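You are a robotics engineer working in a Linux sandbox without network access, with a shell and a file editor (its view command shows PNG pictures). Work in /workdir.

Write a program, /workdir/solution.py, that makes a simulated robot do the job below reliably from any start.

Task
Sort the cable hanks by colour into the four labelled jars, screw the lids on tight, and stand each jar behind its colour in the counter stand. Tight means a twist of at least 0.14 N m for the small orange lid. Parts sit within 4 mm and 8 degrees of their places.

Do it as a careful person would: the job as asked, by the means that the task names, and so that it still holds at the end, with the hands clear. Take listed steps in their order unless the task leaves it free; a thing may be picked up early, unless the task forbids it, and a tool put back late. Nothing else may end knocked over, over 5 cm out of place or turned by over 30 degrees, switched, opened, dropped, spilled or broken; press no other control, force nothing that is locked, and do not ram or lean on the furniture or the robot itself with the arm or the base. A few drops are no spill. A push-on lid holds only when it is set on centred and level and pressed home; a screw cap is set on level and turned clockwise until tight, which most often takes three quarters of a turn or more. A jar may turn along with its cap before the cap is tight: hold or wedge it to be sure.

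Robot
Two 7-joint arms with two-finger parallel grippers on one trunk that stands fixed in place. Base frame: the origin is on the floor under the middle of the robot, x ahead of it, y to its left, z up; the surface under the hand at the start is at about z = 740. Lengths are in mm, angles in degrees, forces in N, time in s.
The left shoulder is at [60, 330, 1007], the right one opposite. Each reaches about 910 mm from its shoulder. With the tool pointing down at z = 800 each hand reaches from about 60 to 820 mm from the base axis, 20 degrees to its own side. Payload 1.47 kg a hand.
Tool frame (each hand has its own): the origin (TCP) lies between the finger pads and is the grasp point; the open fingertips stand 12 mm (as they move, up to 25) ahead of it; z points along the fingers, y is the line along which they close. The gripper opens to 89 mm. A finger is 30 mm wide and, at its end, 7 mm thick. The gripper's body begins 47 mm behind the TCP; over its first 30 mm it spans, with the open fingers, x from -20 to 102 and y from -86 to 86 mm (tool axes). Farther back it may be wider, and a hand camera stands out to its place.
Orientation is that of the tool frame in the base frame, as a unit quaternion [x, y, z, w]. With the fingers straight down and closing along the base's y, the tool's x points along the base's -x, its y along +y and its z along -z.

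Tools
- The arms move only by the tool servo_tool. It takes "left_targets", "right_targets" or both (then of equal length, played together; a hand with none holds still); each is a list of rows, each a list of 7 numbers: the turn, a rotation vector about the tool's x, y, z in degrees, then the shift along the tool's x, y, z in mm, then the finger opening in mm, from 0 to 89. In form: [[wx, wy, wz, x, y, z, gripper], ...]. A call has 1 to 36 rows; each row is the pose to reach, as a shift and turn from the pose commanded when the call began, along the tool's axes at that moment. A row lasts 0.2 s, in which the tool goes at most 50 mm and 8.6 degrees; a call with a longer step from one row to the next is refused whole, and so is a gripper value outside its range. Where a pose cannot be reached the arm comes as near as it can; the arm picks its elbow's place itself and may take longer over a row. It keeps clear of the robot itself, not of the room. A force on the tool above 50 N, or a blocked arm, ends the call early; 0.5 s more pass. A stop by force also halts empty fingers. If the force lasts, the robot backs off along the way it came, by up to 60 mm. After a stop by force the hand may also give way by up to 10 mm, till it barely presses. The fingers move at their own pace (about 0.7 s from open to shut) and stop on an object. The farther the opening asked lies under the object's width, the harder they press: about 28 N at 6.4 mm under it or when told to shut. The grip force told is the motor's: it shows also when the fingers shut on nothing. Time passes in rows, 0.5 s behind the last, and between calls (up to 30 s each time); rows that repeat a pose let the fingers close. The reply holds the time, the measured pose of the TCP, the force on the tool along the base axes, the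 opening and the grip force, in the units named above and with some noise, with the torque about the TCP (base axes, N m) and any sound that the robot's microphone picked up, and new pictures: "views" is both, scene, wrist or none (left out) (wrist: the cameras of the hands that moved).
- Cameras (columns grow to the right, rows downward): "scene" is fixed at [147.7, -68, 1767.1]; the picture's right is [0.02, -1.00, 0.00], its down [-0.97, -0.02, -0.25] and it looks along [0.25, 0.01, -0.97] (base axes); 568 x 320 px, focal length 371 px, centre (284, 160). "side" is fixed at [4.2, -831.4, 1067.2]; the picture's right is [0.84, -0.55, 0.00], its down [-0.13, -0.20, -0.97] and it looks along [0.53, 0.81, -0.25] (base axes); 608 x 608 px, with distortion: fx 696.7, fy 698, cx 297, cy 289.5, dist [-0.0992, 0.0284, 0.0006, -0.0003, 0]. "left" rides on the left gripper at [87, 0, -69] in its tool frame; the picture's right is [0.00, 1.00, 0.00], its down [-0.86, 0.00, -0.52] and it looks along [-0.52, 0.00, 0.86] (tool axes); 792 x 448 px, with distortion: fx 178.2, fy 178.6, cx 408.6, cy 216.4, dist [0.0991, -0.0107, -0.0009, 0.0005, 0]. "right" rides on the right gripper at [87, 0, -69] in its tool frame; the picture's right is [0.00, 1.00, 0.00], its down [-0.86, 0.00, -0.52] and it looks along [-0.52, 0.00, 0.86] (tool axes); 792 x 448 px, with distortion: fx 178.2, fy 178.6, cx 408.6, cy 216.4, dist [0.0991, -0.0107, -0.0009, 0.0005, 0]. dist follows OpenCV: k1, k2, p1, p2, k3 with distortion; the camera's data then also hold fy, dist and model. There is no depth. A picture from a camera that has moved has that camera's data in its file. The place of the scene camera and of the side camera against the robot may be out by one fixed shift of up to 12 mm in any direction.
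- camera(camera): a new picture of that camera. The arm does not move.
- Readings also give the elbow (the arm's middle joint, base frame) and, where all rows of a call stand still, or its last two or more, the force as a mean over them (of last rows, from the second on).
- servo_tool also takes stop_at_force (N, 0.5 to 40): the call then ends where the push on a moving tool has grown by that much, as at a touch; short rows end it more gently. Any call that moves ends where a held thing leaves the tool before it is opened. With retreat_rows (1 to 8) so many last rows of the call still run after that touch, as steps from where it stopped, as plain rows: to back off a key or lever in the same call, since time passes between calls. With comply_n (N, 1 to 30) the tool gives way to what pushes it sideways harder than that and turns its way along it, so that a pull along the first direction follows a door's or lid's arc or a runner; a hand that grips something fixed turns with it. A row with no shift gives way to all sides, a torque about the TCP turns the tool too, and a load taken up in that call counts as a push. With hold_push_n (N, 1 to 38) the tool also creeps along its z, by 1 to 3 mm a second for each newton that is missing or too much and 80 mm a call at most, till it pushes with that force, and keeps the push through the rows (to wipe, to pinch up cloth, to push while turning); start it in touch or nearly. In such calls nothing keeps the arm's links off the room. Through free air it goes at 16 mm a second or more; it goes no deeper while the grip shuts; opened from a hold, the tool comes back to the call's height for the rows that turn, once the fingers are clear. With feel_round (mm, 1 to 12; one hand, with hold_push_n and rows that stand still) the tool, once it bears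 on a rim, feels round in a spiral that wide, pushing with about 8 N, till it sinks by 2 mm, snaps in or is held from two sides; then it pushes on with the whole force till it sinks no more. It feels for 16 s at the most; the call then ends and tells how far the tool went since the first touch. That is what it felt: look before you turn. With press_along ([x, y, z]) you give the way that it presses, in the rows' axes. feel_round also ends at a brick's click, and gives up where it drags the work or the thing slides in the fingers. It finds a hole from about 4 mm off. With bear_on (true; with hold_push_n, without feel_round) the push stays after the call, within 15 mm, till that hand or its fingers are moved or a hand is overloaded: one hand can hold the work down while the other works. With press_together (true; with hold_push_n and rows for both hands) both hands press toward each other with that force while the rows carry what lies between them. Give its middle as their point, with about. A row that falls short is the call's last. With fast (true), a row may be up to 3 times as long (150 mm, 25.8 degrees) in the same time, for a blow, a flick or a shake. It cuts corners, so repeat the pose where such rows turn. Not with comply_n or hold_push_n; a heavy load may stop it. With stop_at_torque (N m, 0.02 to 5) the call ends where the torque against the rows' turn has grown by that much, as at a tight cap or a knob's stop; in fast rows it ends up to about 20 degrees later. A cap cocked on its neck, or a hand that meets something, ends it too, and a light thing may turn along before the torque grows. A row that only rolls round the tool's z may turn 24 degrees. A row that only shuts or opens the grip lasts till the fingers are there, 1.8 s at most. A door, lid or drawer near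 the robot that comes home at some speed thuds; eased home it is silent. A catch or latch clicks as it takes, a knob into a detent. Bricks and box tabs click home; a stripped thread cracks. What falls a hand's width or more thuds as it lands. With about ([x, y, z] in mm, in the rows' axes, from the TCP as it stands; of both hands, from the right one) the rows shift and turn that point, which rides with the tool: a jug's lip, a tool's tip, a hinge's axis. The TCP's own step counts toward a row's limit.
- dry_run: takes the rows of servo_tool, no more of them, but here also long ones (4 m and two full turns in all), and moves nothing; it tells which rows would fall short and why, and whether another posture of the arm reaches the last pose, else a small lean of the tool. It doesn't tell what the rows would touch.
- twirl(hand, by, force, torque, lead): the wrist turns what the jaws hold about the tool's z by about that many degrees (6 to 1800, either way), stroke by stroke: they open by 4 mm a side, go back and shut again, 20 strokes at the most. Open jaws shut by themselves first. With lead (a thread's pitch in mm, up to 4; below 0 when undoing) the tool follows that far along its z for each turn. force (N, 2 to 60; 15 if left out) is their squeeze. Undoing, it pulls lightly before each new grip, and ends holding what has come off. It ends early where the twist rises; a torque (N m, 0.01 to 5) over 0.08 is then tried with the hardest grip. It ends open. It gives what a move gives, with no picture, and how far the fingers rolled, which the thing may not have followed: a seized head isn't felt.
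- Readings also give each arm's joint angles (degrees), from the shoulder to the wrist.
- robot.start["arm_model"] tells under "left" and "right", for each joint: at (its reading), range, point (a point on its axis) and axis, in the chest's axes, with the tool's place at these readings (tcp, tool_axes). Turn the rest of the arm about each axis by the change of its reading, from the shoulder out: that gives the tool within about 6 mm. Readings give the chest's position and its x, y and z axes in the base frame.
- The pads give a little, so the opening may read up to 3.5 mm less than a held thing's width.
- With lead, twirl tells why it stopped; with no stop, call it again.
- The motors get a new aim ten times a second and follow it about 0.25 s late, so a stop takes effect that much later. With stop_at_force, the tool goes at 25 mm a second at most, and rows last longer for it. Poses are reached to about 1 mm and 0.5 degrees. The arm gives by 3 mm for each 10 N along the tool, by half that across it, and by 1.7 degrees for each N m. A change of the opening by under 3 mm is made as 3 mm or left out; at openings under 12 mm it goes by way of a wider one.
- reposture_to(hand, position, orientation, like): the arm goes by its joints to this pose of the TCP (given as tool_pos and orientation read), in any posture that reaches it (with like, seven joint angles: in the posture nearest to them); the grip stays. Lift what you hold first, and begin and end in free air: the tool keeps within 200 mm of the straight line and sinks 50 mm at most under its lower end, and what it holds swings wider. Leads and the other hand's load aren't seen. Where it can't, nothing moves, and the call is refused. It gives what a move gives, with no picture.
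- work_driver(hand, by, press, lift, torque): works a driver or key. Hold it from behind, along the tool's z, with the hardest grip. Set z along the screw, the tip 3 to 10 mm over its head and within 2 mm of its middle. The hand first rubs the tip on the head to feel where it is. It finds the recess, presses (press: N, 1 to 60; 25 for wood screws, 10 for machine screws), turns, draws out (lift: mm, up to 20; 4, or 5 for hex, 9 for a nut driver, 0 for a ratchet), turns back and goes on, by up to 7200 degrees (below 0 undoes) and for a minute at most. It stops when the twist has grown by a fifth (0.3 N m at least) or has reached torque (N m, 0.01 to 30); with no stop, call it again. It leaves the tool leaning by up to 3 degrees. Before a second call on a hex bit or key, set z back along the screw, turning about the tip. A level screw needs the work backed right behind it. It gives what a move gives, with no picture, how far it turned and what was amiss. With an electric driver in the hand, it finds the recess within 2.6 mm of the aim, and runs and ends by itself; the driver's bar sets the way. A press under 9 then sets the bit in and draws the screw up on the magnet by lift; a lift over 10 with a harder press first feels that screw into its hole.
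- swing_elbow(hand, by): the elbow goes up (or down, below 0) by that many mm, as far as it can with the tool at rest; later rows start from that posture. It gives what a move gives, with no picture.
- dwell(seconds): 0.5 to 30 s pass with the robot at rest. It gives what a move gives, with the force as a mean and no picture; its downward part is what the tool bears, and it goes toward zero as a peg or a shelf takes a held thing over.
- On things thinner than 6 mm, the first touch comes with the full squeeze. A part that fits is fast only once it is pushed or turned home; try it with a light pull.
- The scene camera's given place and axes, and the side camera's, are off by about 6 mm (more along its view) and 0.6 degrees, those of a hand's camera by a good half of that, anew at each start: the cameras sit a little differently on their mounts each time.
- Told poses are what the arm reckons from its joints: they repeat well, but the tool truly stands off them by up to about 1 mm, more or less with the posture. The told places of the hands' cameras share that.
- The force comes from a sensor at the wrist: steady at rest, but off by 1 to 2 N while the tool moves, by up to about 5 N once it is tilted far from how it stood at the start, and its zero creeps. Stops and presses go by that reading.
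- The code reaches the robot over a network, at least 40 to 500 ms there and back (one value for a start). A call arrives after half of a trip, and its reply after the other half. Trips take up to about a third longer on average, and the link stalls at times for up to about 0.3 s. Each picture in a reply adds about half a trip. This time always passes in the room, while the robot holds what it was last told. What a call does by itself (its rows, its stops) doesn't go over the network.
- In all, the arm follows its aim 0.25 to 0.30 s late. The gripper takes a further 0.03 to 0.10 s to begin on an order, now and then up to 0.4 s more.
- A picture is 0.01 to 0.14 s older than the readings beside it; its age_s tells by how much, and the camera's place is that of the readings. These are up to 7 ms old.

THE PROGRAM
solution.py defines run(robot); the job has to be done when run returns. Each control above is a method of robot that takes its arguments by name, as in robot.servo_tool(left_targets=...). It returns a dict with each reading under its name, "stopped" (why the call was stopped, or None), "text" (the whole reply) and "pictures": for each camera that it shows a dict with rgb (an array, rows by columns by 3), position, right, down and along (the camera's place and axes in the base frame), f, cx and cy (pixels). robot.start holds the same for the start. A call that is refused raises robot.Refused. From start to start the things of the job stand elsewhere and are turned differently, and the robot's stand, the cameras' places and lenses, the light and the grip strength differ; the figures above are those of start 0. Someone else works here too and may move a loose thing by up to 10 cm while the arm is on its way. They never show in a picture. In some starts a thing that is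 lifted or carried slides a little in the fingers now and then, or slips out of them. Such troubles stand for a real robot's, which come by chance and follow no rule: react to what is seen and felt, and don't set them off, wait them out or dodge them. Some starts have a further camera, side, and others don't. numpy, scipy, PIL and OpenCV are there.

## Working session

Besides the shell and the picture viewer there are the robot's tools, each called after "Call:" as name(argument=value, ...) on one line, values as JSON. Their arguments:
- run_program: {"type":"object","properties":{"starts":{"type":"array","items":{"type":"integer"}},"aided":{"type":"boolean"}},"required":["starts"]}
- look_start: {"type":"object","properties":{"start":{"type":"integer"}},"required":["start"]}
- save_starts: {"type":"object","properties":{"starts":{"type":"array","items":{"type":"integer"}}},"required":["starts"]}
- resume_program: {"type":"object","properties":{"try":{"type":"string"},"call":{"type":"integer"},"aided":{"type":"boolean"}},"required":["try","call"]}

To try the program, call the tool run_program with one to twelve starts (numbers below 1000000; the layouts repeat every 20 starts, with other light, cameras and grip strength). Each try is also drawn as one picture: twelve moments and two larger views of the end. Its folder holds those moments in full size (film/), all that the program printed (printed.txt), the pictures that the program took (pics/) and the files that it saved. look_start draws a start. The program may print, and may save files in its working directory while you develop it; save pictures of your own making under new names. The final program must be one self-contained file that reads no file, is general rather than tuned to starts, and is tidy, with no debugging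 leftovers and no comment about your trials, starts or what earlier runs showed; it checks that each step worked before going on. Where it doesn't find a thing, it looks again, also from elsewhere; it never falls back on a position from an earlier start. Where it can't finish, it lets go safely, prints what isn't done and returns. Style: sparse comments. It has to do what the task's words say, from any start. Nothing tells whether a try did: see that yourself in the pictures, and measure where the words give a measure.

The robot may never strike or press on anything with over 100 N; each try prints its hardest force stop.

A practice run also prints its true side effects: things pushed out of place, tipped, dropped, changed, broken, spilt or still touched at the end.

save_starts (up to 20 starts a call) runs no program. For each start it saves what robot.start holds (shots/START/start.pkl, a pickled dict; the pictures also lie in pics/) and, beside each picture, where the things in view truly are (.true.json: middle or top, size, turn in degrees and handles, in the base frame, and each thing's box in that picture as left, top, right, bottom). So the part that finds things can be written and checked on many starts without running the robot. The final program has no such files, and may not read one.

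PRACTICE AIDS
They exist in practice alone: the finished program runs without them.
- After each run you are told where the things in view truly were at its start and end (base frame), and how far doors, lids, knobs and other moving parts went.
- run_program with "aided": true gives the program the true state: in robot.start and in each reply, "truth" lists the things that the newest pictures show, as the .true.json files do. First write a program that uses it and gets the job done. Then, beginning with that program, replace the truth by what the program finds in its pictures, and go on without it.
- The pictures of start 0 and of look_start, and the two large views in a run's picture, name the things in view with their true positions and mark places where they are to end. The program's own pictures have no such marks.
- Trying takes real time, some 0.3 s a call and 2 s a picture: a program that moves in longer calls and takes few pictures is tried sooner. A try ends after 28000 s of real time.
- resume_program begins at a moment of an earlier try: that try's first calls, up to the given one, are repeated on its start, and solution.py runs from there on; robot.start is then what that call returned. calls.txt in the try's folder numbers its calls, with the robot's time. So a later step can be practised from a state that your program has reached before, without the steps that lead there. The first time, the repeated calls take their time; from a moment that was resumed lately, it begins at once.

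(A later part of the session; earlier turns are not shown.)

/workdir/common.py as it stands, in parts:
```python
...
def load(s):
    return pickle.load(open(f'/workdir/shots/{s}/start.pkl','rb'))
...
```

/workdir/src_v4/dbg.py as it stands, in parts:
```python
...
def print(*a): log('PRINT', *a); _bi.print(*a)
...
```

Call:
run_program(starts=[712,713,714,715,716,717,718,719,720,721,723,724])

```text
start 712: the program ran to its end; ended at 917 s after 541 calls; force stops 0; side effects: none; picture: runs/025_start712/film.png
truly, at the start (base frame, mm): white labelled jar middle [573.0, -110.0, 818.0], turned -90.0 degrees; white cable hank middle [544.0, 405.0, 762.0], turned 94.0 degrees; white cable hank middle [606.0, -235.0, 762.0], turned 94.0 degrees; pink labelled jar middle [563.0, 295.0, 818.0], turned 76.0 degrees; pink cable hank middle [420.0, 405.0, 762.0], turned 94.0 degrees; pink cable hank middle [482.0, -235.0, 762.0], turned 94.0 degrees; green labelled jar middle [518.0, -15.0, 818.0], turned -40.0 degrees; green cable hank middle [606.0, 405.0, 762.0], turned 94.0 degrees; green cable hank middle [420.0, -235.0, 762.0], turned 94.0 degrees; blue labelled jar middle [518.0, 185.0, 818.0], turned -15.0 degrees; blue cable hank middle [482.0, 405.0, 762.0], turned 94.0 degrees; blue cable hank middle [544.0, -235.0, 762.0], turned 94.0 degrees; small orange lid middle [428.0, 220.0, 756.0], turned 90.0 degrees; small orange lid middle [428.0, 130.0, 756.0], turned 120.0 degrees; small orange lid middle [428.0, 40.0, 756.0], turned 150.0 degrees; small orange lid middle [428.0, -50.0, 756.0], turned -180.0 degrees
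truly, at the end (base frame, mm): white labelled jar middle [649.0, 199.0, 826.0], turned -140.0 degrees; white cable hank middle [655.0, 207.0, 815.0], turned -125.0 degrees; white cable hank middle [650.0, 190.0, 817.0], turned -142.0 degrees; pink labelled jar middle [649.0, 124.0, 826.0], turned 148.0 degrees; pink cable hank middle [648.0, 134.0, 816.0], turned 61.0 degrees; pink cable hank middle [646.0, 119.0, 816.0], turned 108.0 degrees; green labelled jar middle [649.0, 46.0, 826.0], turned -12.0 degrees; green cable hank middle [656.0, 58.0, 816.0], turned 59.0 degrees; green cable hank middle [648.0, 45.0, 815.0], turned -80.0 degrees; blue labelled jar middle [649.0, -29.0, 826.0], turned 45.0 degrees; blue cable hank middle [653.0, -17.0, 816.0], turned 62.0 degrees; blue cable hank middle [645.0, -37.0, 815.0], turned 91.0 degrees; small orange lid middle [649.0, 124.0, 891.0], turned 125.0 degrees; small orange lid middle [649.0, -29.0, 891.0], turned 94.0 degrees; small orange lid middle [649.0, 199.0, 891.0], turned -57.0 degrees; small orange lid middle [649.0, 46.0, 891.0], turned 126.0 degrees

start 713: the program ran to its end; ended at 1176 s after 566 calls; force stops 0; side effects: none; picture: runs/025_start713/film.png
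truly, at the start (base frame, mm): white labelled jar middle [404.0, -221.0, 818.0], turned -96.0 degrees; white cable hank middle [394.0, 305.0, 762.0], turned 94.0 degrees; white cable hank middle [456.0, -335.0, 762.0], turned 94.0 degrees; pink labelled jar middle [423.0, 180.0, 818.0], turned -65.0 degrees; pink cable hank middle [270.0, 305.0, 762.0], turned 94.0 degrees; pink cable hank middle [332.0, -335.0, 762.0], turned 94.0 degrees; green labelled jar middle [368.0, -115.0, 818.0], turned -40.0 degrees; green cable hank middle [456.0, 305.0, 762.0], turned 94.0 degrees; green cable hank middle [270.0, -335.0, 762.0], turned 94.0 degrees; blue labelled jar middle [368.0, 85.0, 818.0], turned -15.0 degrees; blue cable hank middle [332.0, 305.0, 762.0], turned 94.0 degrees; blue cable hank middle [394.0, -335.0, 762.0], turned 94.0 degrees; small orange lid middle [278.0, 120.0, 756.0], turned 90.0 degrees; small orange lid middle [278.0, 30.0, 756.0], turned 120.0 degrees; small orange lid middle [278.0, -60.0, 756.0], turned 150.0 degrees; small orange lid middle [278.0, -150.0, 756.0], turned -180.0 degrees
truly, at the end (base frame, mm): white labelled jar middle [498.0, 98.0, 826.0], turned -125.0 degrees; white cable hank middle [506.0, 105.0, 815.0], turned -137.0 degrees; white cable hank middle [496.0, 91.0, 817.0], turned -109.0 degrees; pink labelled jar middle [499.0, 24.0, 826.0], turned -94.0 degrees; pink cable hank middle [503.0, 36.0, 816.0], turned -135.0 degrees; pink cable hank middle [498.0, 21.0, 815.0], turned -71.0 degrees; green labelled jar middle [498.0, -54.0, 826.0], turned -70.0 degrees; green cable hank middle [500.0, -62.0, 816.0], turned -105.0 degrees; green cable hank middle [497.0, -47.0, 817.0], turned 75.0 degrees; blue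 labelled jar middle [498.0, -129.0, 826.0], turned 15.0 degrees; blue cable hank middle [498.0, -141.0, 816.0], turned -69.0 degrees; blue cable hank middle [489.0, -127.0, 815.0], turned 115.0 degrees; small orange lid middle [499.0, 24.0, 891.0], turned -83.0 degrees; small orange lid middle [498.0, -54.0, 891.0], turned 6.0 degrees; small orange lid middle [498.0, -129.0, 891.0], turned 96.0 degrees; small orange lid middle [498.0, 98.0, 891.0], turned 124.0 degrees
Setback: the lid is not where it was.

start 714: the program ran to its end; ended at 1013 s after 560 calls; force stops 0; side effects: none; picture: runs/025_start714/film.png
truly, at the start (base frame, mm): white labelled jar middle [481.0, -177.0, 818.0], turned -91.0 degrees; white cable hank middle [444.0, 355.0, 762.0], turned 94.0 degrees; white cable hank middle [506.0, -285.0, 762.0], turned 94.0 degrees; pink labelled jar middle [473.0, 230.0, 818.0], turned -65.0 degrees; pink cable hank middle [320.0, 355.0, 762.0], turned 94.0 degrees; pink cable hank middle [382.0, -285.0, 762.0], turned 94.0 degrees; green labelled jar middle [418.0, -65.0, 818.0], turned -40.0 degrees; green cable hank middle [506.0, 355.0, 762.0], turned 94.0 degrees; green cable hank middle [320.0, -285.0, 762.0], turned 94.0 degrees; blue labelled jar middle [418.0, 135.0, 818.0], turned -15.0 degrees; blue cable hank middle [382.0, 355.0, 762.0], turned 94.0 degrees; blue cable hank middle [444.0, -285.0, 762.0], turned 94.0 degrees; small orange lid middle [328.0, 170.0, 756.0], turned 90.0 degrees; small orange lid middle [328.0, 80.0, 756.0], turned 120.0 degrees; small orange lid middle [328.0, -10.0, 756.0], turned 150.0 degrees; small orange lid middle [328.0, -100.0, 756.0], turned -180.0 degrees
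truly, at the end (base frame, mm): white labelled jar middle [548.0, 150.0, 826.0], turned -149.0 degrees; white cable hank middle [554.0, 159.0, 815.0], turned -125.0 degrees; white cable hank middle [551.0, 143.0, 816.0], turned -124.0 degrees; pink labelled jar middle [549.0, 75.0, 826.0], turned -85.0 degrees; pink cable hank middle [545.0, 84.0, 815.0], turned -67.0 degrees; pink cable hank middle [556.0, 73.0, 817.0], turned -29.0 degrees; green labelled jar middle [549.0, -2.0, 826.0], turned -80.0 degrees; green cable hank middle [552.0, -12.0, 816.0], turned 61.0 degrees; green cable hank middle [550.0, 3.0, 816.0], turned -59.0 degrees; blue labelled jar middle [548.0, -78.0, 826.0], turned 15.0 degrees; blue cable hank middle [543.0, -88.0, 816.0], turned 85.0 degrees; blue cable hank middle [543.0, -71.0, 814.0], turned -65.0 degrees; small orange lid middle [549.0, 75.0, 891.0], turned -85.0 degrees; small orange lid middle [548.0, -78.0, 891.0], turned 62.0 degrees; small orange lid middle [548.0, 150.0, 891.0], turned -57.0 degrees; small orange lid middle [549.0, -2.0, 891.0], turned 124.0 degrees

start 715: the program ran to its end; ended at 971 s after 545 calls; force stops 0; side effects: none; picture: runs/025_start715/film.png
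truly, at the start (base frame, mm): white labelled jar middle [456.0, -217.0, 818.0], turned -145.0 degrees; white cable hank middle [444.0, 305.0, 762.0], turned 94.0 degrees; white cable hank middle [506.0, -335.0, 762.0], turned 94.0 degrees; pink labelled jar middle [473.0, 180.0, 818.0], turned -65.0 degrees; pink cable hank middle [320.0, 305.0, 762.0], turned 94.0 degrees; pink cable hank middle [382.0, -335.0, 762.0], turned 94.0 degrees; green labelled jar middle [418.0, -115.0, 818.0], turned -40.0 degrees; green cable hank middle [506.0, 305.0, 762.0], turned 94.0 degrees; green cable hank middle [320.0, -335.0, 762.0], turned 94.0 degrees; blue labelled jar middle [418.0, 85.0, 818.0], turned -15.0 degrees; blue cable hank middle [382.0, 305.0, 762.0], turned 94.0 degrees; blue cable hank middle [444.0, -335.0, 762.0], turned 94.0 degrees; small orange lid middle [328.0, 120.0, 756.0], turned 90.0 degrees; small orange lid middle [328.0, 30.0, 756.0], turned 120.0 degrees; small orange lid middle [328.0, -60.0, 756.0], turned 150.0 degrees; small orange lid middle [328.0, -150.0, 756.0], turned -180.0 degrees
truly, at the end (base frame, mm): white labelled jar middle [547.0, 100.0, 826.0], turned -174.0 degrees; white cable hank middle [546.0, 111.0, 815.0], turned -86.0 degrees; white cable hank middle [550.0, 96.0, 816.0], turned -114.0 degrees; pink labelled jar middle [549.0, 23.0, 826.0], turned -96.0 degrees; pink cable hank middle [549.0, 34.0, 815.0], turned 54.0 degrees; pink cable hank middle [544.0, 18.0, 816.0], turned -119.0 degrees; green labelled jar middle [548.0, -52.0, 826.0], turned -71.0 degrees; green cable hank middle [544.0, -46.0, 816.0], turned 35.0 degrees; green cable hank middle [550.0, -62.0, 816.0], turned -86.0 degrees; blue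 labelled jar middle [547.0, -128.0, 826.0], turned 11.0 degrees; blue cable hank middle [540.0, -129.0, 816.0], turned 109.0 degrees; blue cable hank middle [558.0, -126.0, 817.0], turned -1.0 degrees; small orange lid middle [549.0, 23.0, 891.0], turned -29.0 degrees; small orange lid middle [547.0, -128.0, 891.0], turned 64.0 degrees; small orange lid middle [548.0, -52.0, 891.0], turned 37.0 degrees; small orange lid middle [547.0, 100.0, 891.0], turned 4.0 degrees

start 716: the program ran to its end; ended at 1093 s after 556 calls; force stops 0; side effects: none; picture: runs/025_start716/film.png
truly, at the start (base frame, mm): white labelled jar middle [573.0, -160.0, 818.0], turned -90.0 degrees; white cable hank middle [544.0, 355.0, 762.0], turned 94.0 degrees; white cable hank middle [606.0, -285.0, 762.0], turned 94.0 degrees; pink labelled jar middle [572.0, 248.0, 818.0], turned 104.0 degrees; pink cable hank middle [420.0, 355.0, 762.0], turned 94.0 degrees; pink cable hank middle [482.0, -285.0, 762.0], turned 94.0 degrees; green labelled jar middle [518.0, -65.0, 818.0], turned -40.0 degrees; green cable hank middle [606.0, 355.0, 762.0], turned 94.0 degrees; green cable hank middle [420.0, -285.0, 762.0], turned 94.0 degrees; blue labelled jar middle [518.0, 135.0, 818.0], turned -15.0 degrees; blue cable hank middle [482.0, 355.0, 762.0], turned 94.0 degrees; blue cable hank middle [544.0, -285.0, 762.0], turned 94.0 degrees; small orange lid middle [428.0, 170.0, 756.0], turned 90.0 degrees; small orange lid middle [428.0, 80.0, 756.0], turned 120.0 degrees; small orange lid middle [428.0, -10.0, 756.0], turned 150.0 degrees; small orange lid middle [428.0, -100.0, 756.0], turned -180.0 degrees
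truly, at the end (base frame, mm): white labelled jar middle [648.0, 150.0, 826.0], turned -80.0 degrees; white cable hank middle [643.0, 160.0, 815.0], turned -61.0 degrees; white cable hank middle [655.0, 148.0, 817.0], turned -62.0 degrees; pink labelled jar middle [649.0, 74.0, 826.0], turned 86.0 degrees; pink cable hank middle [641.0, 67.0, 816.0], turned -1.0 degrees; pink cable hank middle [656.0, 75.0, 817.0], turned 3.0 degrees; green labelled jar middle [649.0, -3.0, 826.0], turned -13.0 degrees; green cable hank middle [650.0, -10.0, 816.0], turned 54.0 degrees; green cable hank middle [649.0, 8.0, 816.0], turned 72.0 degrees; blue labelled jar middle [647.0, -79.0, 826.0], turned 14.0 degrees; blue cable hank middle [650.0, -71.0, 816.0], turned 84.0 degrees; blue cable hank middle [635.0, -83.0, 816.0], turned 40.0 degrees; small orange lid middle [649.0, 74.0, 891.0], turned 36.0 degrees; small orange lid middle [647.0, -79.0, 891.0], turned 66.0 degrees; small orange lid middle [649.0, -3.0, 891.0], turned 88.0 degrees; small orange lid middle [648.0, 150.0, 891.0], turned 36.0 degrees

start 717: the program ran to its end; ended at 948 s after 537 calls; force stops 0; side effects: none; picture: runs/025_start717/film.png
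truly, at the start (base frame, mm): white labelled jar middle [453.0, -224.0, 818.0], turned 73.0 degrees; white cable hank middle [444.0, 305.0, 762.0], turned 94.0 degrees; white cable hank middle [506.0, -335.0, 762.0], turned 94.0 degrees; pink labelled jar middle [473.0, 180.0, 818.0], turned -65.0 degrees; pink cable hank middle [320.0, 305.0, 762.0], turned 94.0 degrees; pink cable hank middle [382.0, -335.0, 762.0], turned 94.0 degrees; green labelled jar middle [418.0, -115.0, 818.0], turned -40.0 degrees; green cable hank middle [506.0, 305.0, 762.0], turned 94.0 degrees; green cable hank middle [320.0, -335.0, 762.0], turned 94.0 degrees; blue labelled jar middle [418.0, 85.0, 818.0], turned -15.0 degrees; blue cable hank middle [382.0, 305.0, 762.0], turned 94.0 degrees; blue cable hank middle [444.0, -335.0, 762.0], turned 94.0 degrees; small orange lid middle [336.0, 138.0, 756.0], turned -2.0 degrees; small orange lid middle [328.0, 30.0, 756.0], turned 120.0 degrees; small orange lid middle [328.0, -60.0, 756.0], turned 150.0 degrees; small orange lid middle [328.0, -150.0, 756.0], turned -180.0 degrees
truly, at the end (base frame, mm): white labelled jar middle [547.0, 100.0, 826.0], turned 88.0 degrees; white cable hank middle [544.0, 110.0, 815.0], turned -73.0 degrees; white cable hank middle [553.0, 96.0, 816.0], turned -96.0 degrees; pink labelled jar middle [549.0, 24.0, 826.0], turned -95.0 degrees; pink cable hank middle [541.0, 25.0, 815.0], turned 27.0 degrees; pink cable hank middle [556.0, 30.0, 816.0], turned -16.0 degrees; green labelled jar middle [548.0, -52.0, 826.0], turned -70.0 degrees; green cable hank middle [548.0, -43.0, 816.0], turned -8.0 degrees; green cable hank middle [552.0, -62.0, 816.0], turned -85.0 degrees; blue labelled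 jar middle [547.0, -128.0, 826.0], turned 26.0 degrees; blue cable hank middle [538.0, -129.0, 816.0], turned 157.0 degrees; blue cable hank middle [554.0, -124.0, 817.0], turned -10.0 degrees; small orange lid middle [549.0, 24.0, 891.0], turned -118.0 degrees; small orange lid middle [547.0, -128.0, 891.0], turned 89.0 degrees; small orange lid middle [547.0, 100.0, 891.0], turned 5.0 degrees; small orange lid middle [548.0, -52.0, 891.0], turned 122.0 degrees

start 718: the program ran to its end; ended at 1066 s after 546 calls; force stops 0; side effects: none; picture: runs/025_start718/film.png
truly, at the start (base frame, mm): white labelled jar middle [559.0, -266.0, 818.0], turned 176.0 degrees; white cable hank middle [544.0, 255.0, 762.0], turned 94.0 degrees; white cable hank middle [606.0, -385.0, 762.0], turned 94.0 degrees; pink labelled jar middle [573.0, 130.0, 818.0], turned -65.0 degrees; pink cable hank middle [420.0, 255.0, 762.0], turned 94.0 degrees; pink cable hank middle [482.0, -385.0, 762.0], turned 94.0 degrees; green labelled jar middle [518.0, -165.0, 818.0], turned -40.0 degrees; green cable hank middle [606.0, 255.0, 762.0], turned 94.0 degrees; green cable hank middle [420.0, -385.0, 762.0], turned 94.0 degrees; blue labelled jar middle [518.0, 35.0, 818.0], turned -15.0 degrees; blue cable hank middle [482.0, 255.0, 762.0], turned 94.0 degrees; blue cable hank middle [544.0, -385.0, 762.0], turned 94.0 degrees; small orange lid middle [428.0, 70.0, 756.0], turned 90.0 degrees; small orange lid middle [428.0, -20.0, 756.0], turned 120.0 degrees; small orange lid middle [428.0, -110.0, 756.0], turned 150.0 degrees; small orange lid middle [421.0, -215.0, 756.0], turned -47.0 degrees
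truly, at the end (base frame, mm): white labelled jar middle [647.0, 49.0, 826.0], turned -147.0 degrees; white cable hank middle [640.0, 59.0, 815.0], turned -52.0 degrees; white cable hank middle [653.0, 49.0, 816.0], turned -76.0 degrees; pink labelled jar middle [648.0, -26.0, 826.0], turned -91.0 degrees; pink cable hank middle [638.0, -30.0, 814.0], turned 156.0 degrees; pink cable hank middle [655.0, -27.0, 817.0], turned -21.0 degrees; green labelled jar middle [648.0, -102.0, 826.0], turned -71.0 degrees; green cable hank middle [638.0, -97.0, 815.0], turned -26.0 degrees; green cable hank middle [656.0, -99.0, 815.0], turned -153.0 degrees; blue labelled jar middle [649.0, -179.0, 826.0], turned 27.0 degrees; blue cable hank middle [639.0, -179.0, 815.0], turned 6.0 degrees; blue cable hank middle [654.0, -174.0, 817.0], turned 22.0 degrees; small orange lid middle [649.0, -179.0, 891.0], turned 36.0 degrees; small orange lid middle [648.0, -26.0, 891.0], turned 64.0 degrees; small orange lid middle [648.0, -102.0, 891.0], turned 34.0 degrees; small orange lid middle [647.0, 49.0, 891.0], turned -103.0 degrees

start 719: the program ran to its end; ended at 1135 s after 543 calls; force stops 0; side effects: none; picture: runs/025_start719/film.png
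truly, at the start (base frame, mm): white labelled jar middle [557.0, -253.0, 818.0], turned -8.0 degrees; white cable hank middle [544.0, 255.0, 762.0], turned 94.0 degrees; white cable hank middle [606.0, -385.0, 762.0], turned 94.0 degrees; pink labelled jar middle [573.0, 130.0, 818.0], turned -65.0 degrees; pink cable hank middle [420.0, 255.0, 762.0], turned 94.0 degrees; pink cable hank middle [482.0, -385.0, 762.0], turned 94.0 degrees; green labelled jar middle [518.0, -165.0, 818.0], turned -40.0 degrees; green cable hank middle [606.0, 255.0, 762.0], turned 94.0 degrees; green cable hank middle [420.0, -385.0, 762.0], turned 94.0 degrees; blue labelled jar middle [518.0, 35.0, 818.0], turned -15.0 degrees; blue cable hank middle [482.0, 255.0, 762.0], turned 94.0 degrees; blue cable hank middle [544.0, -385.0, 762.0], turned 94.0 degrees; small orange lid middle [428.0, 70.0, 756.0], turned 90.0 degrees; small orange lid middle [428.0, -20.0, 756.0], turned 120.0 degrees; small orange lid middle [428.0, -110.0, 756.0], turned 150.0 degrees; small orange lid middle [428.0, -200.0, 756.0], turned -180.0 degrees
truly, at the end (base frame, mm): white labelled jar middle [649.0, 50.0, 826.0], turned -39.0 degrees; white cable hank middle [652.0, 41.0, 816.0], turned -74.0 degrees; white cable hank middle [652.0, 63.0, 816.0], turned -72.0 degrees; pink labelled jar middle [648.0, -26.0, 826.0], turned -90.0 degrees; pink cable hank middle [650.0, -20.0, 814.0], turned -123.0 degrees; pink cable hank middle [659.0, -33.0, 817.0], turned -48.0 degrees; green labelled jar middle [648.0, -102.0, 826.0], turned -69.0 degrees; green cable hank middle [650.0, -88.0, 816.0], turned -93.0 degrees; green cable hank middle [653.0, -107.0, 815.0], turned -102.0 degrees;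 blue labelled jar middle [648.0, -178.0, 826.0], turned 14.0 degrees; blue cable hank middle [636.0, -178.0, 815.0], turned 7.0 degrees; blue cable hank middle [652.0, -172.0, 817.0], turned 27.0 degrees; small orange lid middle [648.0, -178.0, 891.0], turned 33.0 degrees; small orange lid middle [649.0, -26.0, 891.0], turned 65.0 degrees; small orange lid middle [648.0, -102.0, 891.0], turned 35.0 degrees; small orange lid middle [649.0, 50.0, 891.0], turned 0.0 degrees

start 720: the program ran to its end; ended at 964 s after 543 calls; force stops 0; side effects: none; picture: runs/025_start720/film.png
truly, at the start (base frame, mm): white labelled jar middle [473.0, -260.0, 818.0], turned -90.0 degrees; white cable hank middle [444.0, 255.0, 762.0], turned 94.0 degrees; white cable hank middle [506.0, -385.0, 762.0], turned 94.0 degrees; pink labelled jar middle [473.0, 130.0, 818.0], turned -65.0 degrees; pink cable hank middle [320.0, 255.0, 762.0], turned 94.0 degrees; pink cable hank middle [382.0, -385.0, 762.0], turned 94.0 degrees; green labelled jar middle [418.0, -165.0, 818.0], turned -40.0 degrees; green cable hank middle [506.0, 255.0, 762.0], turned 94.0 degrees; green cable hank middle [320.0, -385.0, 762.0], turned 94.0 degrees; blue labelled jar middle [418.0, 35.0, 818.0], turned -15.0 degrees; blue cable hank middle [382.0, 255.0, 762.0], turned 94.0 degrees; blue cable hank middle [444.0, -385.0, 762.0], turned 94.0 degrees; small orange lid middle [328.0, 70.0, 756.0], turned 90.0 degrees; small orange lid middle [328.0, -20.0, 756.0], turned 120.0 degrees; small orange lid middle [316.0, -126.0, 756.0], turned 83.0 degrees; small orange lid middle [328.0, -200.0, 756.0], turned -180.0 degrees
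truly, at the end (base frame, mm): white labelled jar middle [548.0, 49.0, 826.0], turned -134.0 degrees; white cable hank middle [561.0, 45.0, 816.0], turned 1.0 degrees; white cable hank middle [545.0, 48.0, 814.0], turned 164.0 degrees; pink labelled jar middle [548.0, -27.0, 826.0], turned -35.0 degrees; pink cable hank middle [541.0, -31.0, 815.0], turned 63.0 degrees; pink cable hank middle [551.0, -19.0, 817.0], turned 19.0 degrees; green labelled jar middle [547.0, -102.0, 826.0], turned -70.0 degrees; green cable hank middle [541.0, -98.0, 815.0], turned -29.0 degrees; green cable hank middle [556.0, -100.0, 814.0], turned -177.0 degrees; blue labelled jar middle [548.0, -179.0, 826.0], turned 45.0 degrees; blue cable hank middle [542.0, -178.0, 816.0], turned 157.0 degrees; blue cable hank middle [558.0, -180.0, 817.0], turned -21.0 degrees; small orange lid middle [548.0, -179.0, 891.0], turned 65.0 degrees; small orange lid middle [548.0, -27.0, 891.0], turned 127.0 degrees; small orange lid middle [547.0, -102.0, 891.0], turned -33.0 degrees; small orange lid middle [548.0, 49.0, 891.0], turned 124.0 degrees

start 721: the program ran to its end; ended at 1077 s after 571 calls; force stops 0; side effects: none; picture: runs/025_start721/film.png
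truly, at the start (base frame, mm): white labelled jar middle [410.0, -324.0, 818.0], turned 169.0 degrees; white cable hank middle [394.0, 205.0, 762.0], turned 94.0 degrees; white cable hank middle [456.0, -435.0, 762.0], turned 94.0 degrees; pink labelled jar middle [423.0, 80.0, 818.0], turned -65.0 degrees; pink cable hank middle [270.0, 205.0, 762.0], turned 94.0 degrees; pink cable hank middle [332.0, -435.0, 762.0], turned 94.0 degrees; green labelled jar middle [371.0, -226.0, 818.0], turned 131.0 degrees; green cable hank middle [456.0, 205.0, 762.0], turned 94.0 degrees; green cable hank middle [270.0, -435.0, 762.0], turned 94.0 degrees; blue labelled jar middle [368.0, -15.0, 818.0], turned -15.0 degrees; blue cable hank middle [332.0, 205.0, 762.0], turned 94.0 degrees; blue cable hank middle [394.0, -435.0, 762.0], turned 94.0 degrees; small orange lid middle [278.0, 20.0, 756.0], turned 90.0 degrees; small orange lid middle [278.0, -70.0, 756.0], turned 120.0 degrees; small orange lid middle [278.0, -160.0, 756.0], turned 150.0 degrees; small orange lid middle [278.0, -250.0, 756.0], turned 180.0 degrees
truly, at the end (base frame, mm): white labelled jar middle [499.0, 0.0, 826.0], turned -163.0 degrees; white cable hank middle [502.0, -5.0, 815.0], turned 28.0 degrees; white cable hank middle [499.0, 13.0, 816.0], turned -64.0 degrees; pink labelled jar middle [499.0, -78.0, 826.0], turned -66.0 degrees; pink cable hank middle [502.0, -71.0, 814.0], turned 22.0 degrees; pink cable hank middle [489.0, -78.0, 815.0], turned 31.0 degrees; green labelled jar middle [498.0, -151.0, 826.0], turned 102.0 degrees; green cable hank middle [500.0, -142.0, 815.0], turned -103.0 degrees; green cable hank middle [505.0, -158.0, 816.0], turned -104.0 degrees; blue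 labelled jar middle [498.0, -228.0, 826.0], turned -16.0 degrees; blue cable hank middle [504.0, -216.0, 816.0], turned 70.0 degrees; blue cable hank middle [497.0, -231.0, 814.0], turned -127.0 degrees; small orange lid middle [499.0, -78.0, 891.0], turned 5.0 degrees; small orange lid middle [498.0, -228.0, 891.0], turned 66.0 degrees; small orange lid middle [499.0, 0.0, 891.0], turned 31.0 degrees; small orange lid middle [498.0, -151.0, 891.0], turned 126.0 degrees
Setback: the lid is not where it was.

start 723: the program ran to its end; ended at 1010 s after 575 calls; force stops 0; side effects: none; picture: runs/025_start723/film.png
truly, at the start (base frame, mm): white labelled jar middle [423.0, -160.0, 818.0], turned -90.0 degrees; white cable hank middle [394.0, 355.0, 762.0], turned 94.0 degrees; white cable hank middle [456.0, -285.0, 762.0], turned 94.0 degrees; pink labelled jar middle [423.0, 230.0, 818.0], turned -65.0 degrees; pink cable hank middle [270.0, 355.0, 762.0], turned 94.0 degrees; pink cable hank middle [332.0, -285.0, 762.0], turned 94.0 degrees; green labelled jar middle [368.0, -65.0, 818.0], turned -40.0 degrees; green cable hank middle [456.0, 355.0, 762.0], turned 94.0 degrees; green cable hank middle [270.0, -285.0, 762.0], turned 94.0 degrees; blue labelled jar middle [375.0, 127.0, 818.0], turned -61.0 degrees; blue cable hank middle [332.0, 355.0, 762.0], turned 94.0 degrees; blue cable hank middle [394.0, -285.0, 762.0], turned 94.0 degrees; small orange lid middle [278.0, 170.0, 756.0], turned 90.0 degrees; small orange lid middle [278.0, 80.0, 756.0], turned 120.0 degrees; small orange lid middle [278.0, -10.0, 756.0], turned 150.0 degrees; small orange lid middle [278.0, -100.0, 756.0], turned -180.0 degrees
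truly, at the end (base frame, mm): white labelled jar middle [497.0, 149.0, 826.0], turned -61.0 degrees; white cable hank middle [505.0, 144.0, 816.0], turned 110.0 degrees; white cable hank middle [494.0, 156.0, 817.0], turned 107.0 degrees; pink labelled jar middle [498.0, 74.0, 826.0], turned -95.0 degrees; pink cable hank middle [493.0, 76.0, 815.0], turned -110.0 degrees; pink cable hank middle [510.0, 68.0, 816.0], turned -35.0 degrees; green labelled jar middle [497.0, -3.0, 826.0], turned -70.0 degrees; green cable hank middle [500.0, -9.0, 816.0], turned -92.0 degrees; green cable hank middle [497.0, 7.0, 816.0], turned 90.0 degrees; blue labelled jar middle [498.0, -79.0, 826.0], turned -1.0 degrees; blue cable hank middle [503.0, -74.0, 816.0], turned -86.0 degrees; blue cable hank middle [497.0, -91.0, 816.0], turned 107.0 degrees; small orange lid middle [498.0, -79.0, 891.0], turned 66.0 degrees; small orange lid middle [498.0, 74.0, 891.0], turned 66.0 degrees; small orange lid middle [497.0, -3.0, 891.0], turned 35.0 degrees; small orange lid middle [497.0, 149.0, 891.0], turned 125.0 degrees

start 724: the program ran to its end; ended at 1097 s after 570 calls; force stops 0; side effects: none; picture: runs/025_start724/film.png
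truly, at the start (base frame, mm): white labelled jar middle [423.0, -110.0, 818.0], turned -90.0 degrees; white cable hank middle [394.0, 405.0, 762.0], turned 94.0 degrees; white cable hank middle [456.0, -235.0, 762.0], turned 94.0 degrees; pink labelled jar middle [434.0, 292.0, 818.0], turned -74.0 degrees; pink cable hank middle [270.0, 405.0, 762.0], turned 94.0 degrees; pink cable hank middle [332.0, -235.0, 762.0], turned 94.0 degrees; green labelled jar middle [368.0, -15.0, 818.0], turned -40.0 degrees; green cable hank middle [456.0, 405.0, 762.0], turned 94.0 degrees; green cable hank middle [270.0, -235.0, 762.0], turned 94.0 degrees; blue labelled jar middle [368.0, 185.0, 818.0], turned -15.0 degrees; blue cable hank middle [332.0, 405.0, 762.0], turned 94.0 degrees; blue cable hank middle [394.0, -235.0, 762.0], turned 94.0 degrees; small orange lid middle [278.0, 220.0, 756.0], turned 90.0 degrees; small orange lid middle [278.0, 130.0, 756.0], turned 120.0 degrees; small orange lid middle [278.0, 40.0, 756.0], turned 150.0 degrees; small orange lid middle [278.0, -50.0, 756.0], turned -180.0 degrees
truly, at the end (base frame, mm): white labelled jar middle [499.0, 198.0, 826.0], turned -149.0 degrees; white cable hank middle [490.0, 188.0, 816.0], turned -112.0 degrees; white cable hank middle [501.0, 206.0, 817.0], turned 45.0 degrees; pink labelled jar middle [497.0, 122.0, 826.0], turned -3.0 degrees; pink cable hank middle [502.0, 112.0, 816.0], turned 79.0 degrees; pink cable hank middle [497.0, 127.0, 816.0], turned 90.0 degrees; green labelled jar middle [499.0, 47.0, 826.0], turned -17.0 degrees; green cable hank middle [489.0, 52.0, 816.0], turned -63.0 degrees; green cable hank middle [502.0, 43.0, 815.0], turned -169.0 degrees; blue labelled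 jar middle [499.0, -30.0, 826.0], turned -29.0 degrees; blue cable hank middle [495.0, -20.0, 815.0], turned -68.0 degrees; blue cable hank middle [502.0, -33.0, 817.0], turned -57.0 degrees; small orange lid middle [497.0, 122.0, 891.0], turned -25.0 degrees; small orange lid middle [499.0, -30.0, 891.0], turned 67.0 degrees; small orange lid middle [499.0, 47.0, 891.0], turned 94.0 degrees; small orange lid middle [499.0, 198.0, 891.0], turned 35.0 degrees
Setback: the lid is not where it was.
```

```bash
cd /workdir && cat > k33.py <<'E'
import sys,glob,json,cv2,numpy as np
rows=[]
for s in sys.argv[1:]:
    d=f'runs/025_start{s}'; fs=[f for f in sorted(glob.glob(d+'/pics/*.png')) if '/000_' not in f]
    z=[json.load(open(f[:-3]+'json'))['position'] for f in fs]; z=np.array(z)
    for i in range(1,len(fs)-4):
        if z[i,2]<900 and z[i+1,2]>1080 and all(abs(z[i+k,2]-z[i+1,2])<6 for k in range(1,5)):
            low=[k for k in range(i) if z[k,2]>1080 and abs(z[k,2]-z[i+1,2])<6 and abs(z[k-1,2]-z[k,2])<6]
            print(s,fs[i],z[i]); k=min(low[-7:],key=lambda k:np.linalg.norm(z[k,:2]-z[i,:2])); m=min(range(i+1,i+9),key=lambda m:np.linalg.norm(z[m,:2]-z[k,:2]))
            ims=[]
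            for f in (fs[k],fs[i],fs[m]):
                im=cv2.imread(f); cv2.putText(im,f[5:],(4,20),0,.7,(0,255,255),2); ims.append(cv2.resize(im,None,fx=.7,fy=.7,interpolation=cv2.INTER_AREA))
            rows.append(np.hstack(ims))
cv2.imwrite('v/s1.png',np.vstack(rows))
E
python3 k33.py 713 721 724; cmp solution.py runs/025_start724/solution.py && echo same; cp solution.py final_025.py; grep -n "open(\|pickle\|truth\|#" solution.py
```

```text
713 runs/025_start713/pics/191_right.png [262.3  25.9 868.1]
721 runs/025_start721/pics/175_left.png [ 265.7 -154.6  874.3]
724 runs/025_start724/pics/175_right.png [234.3 295.3 872.4]
same
```

View /workdir/v/s1.png

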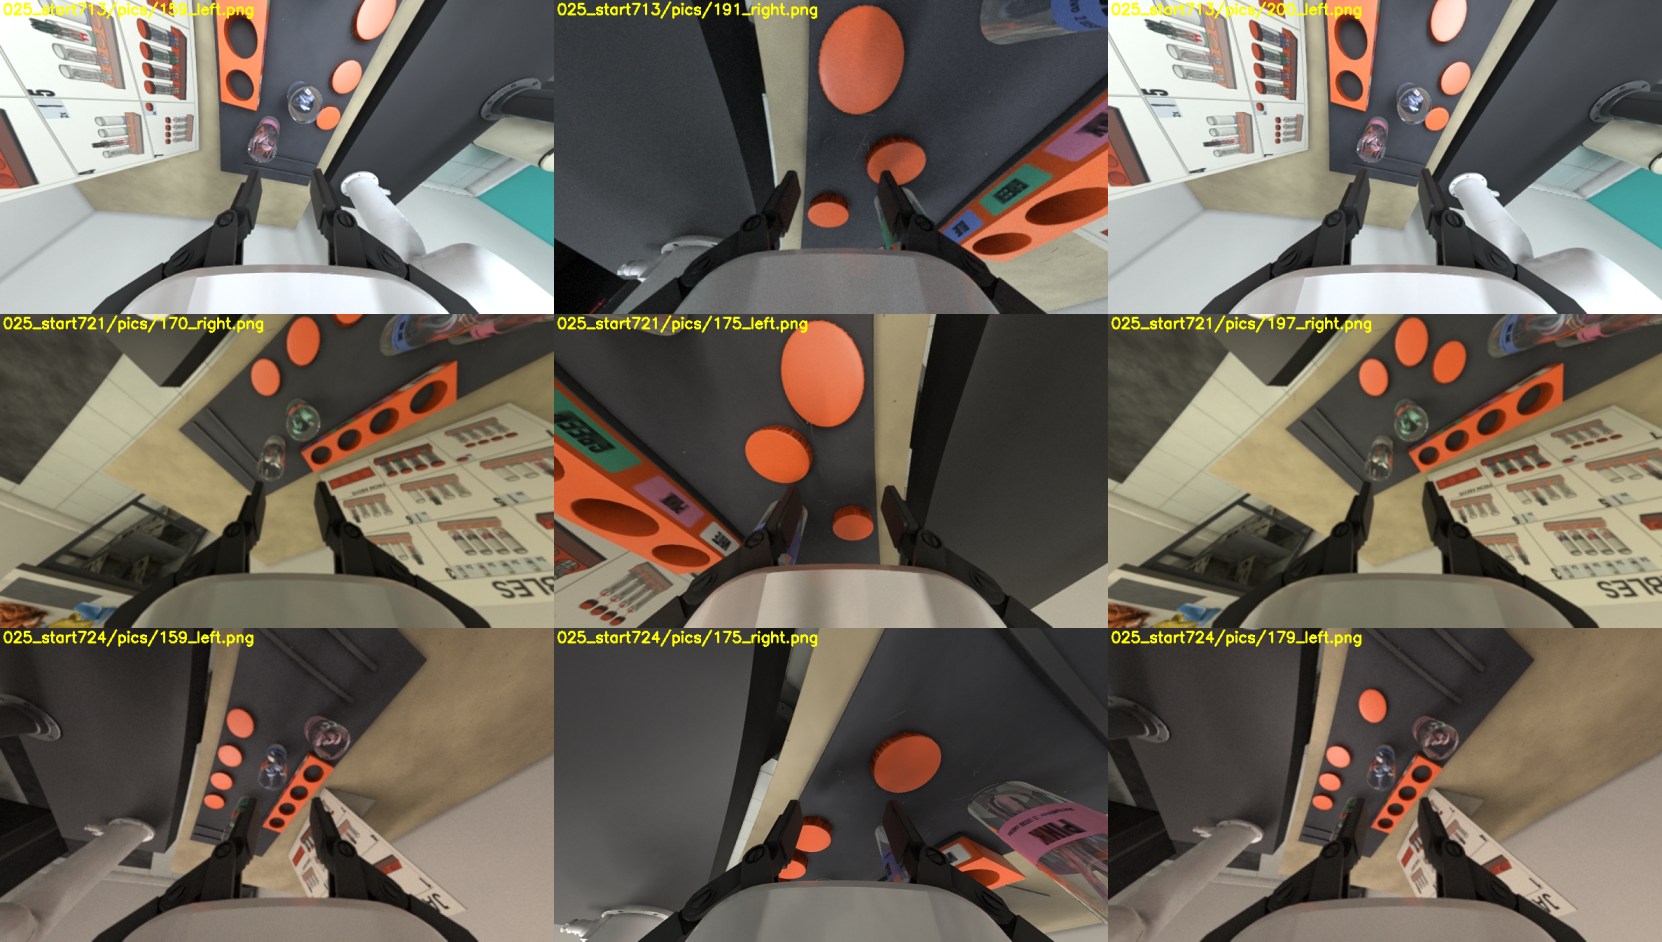

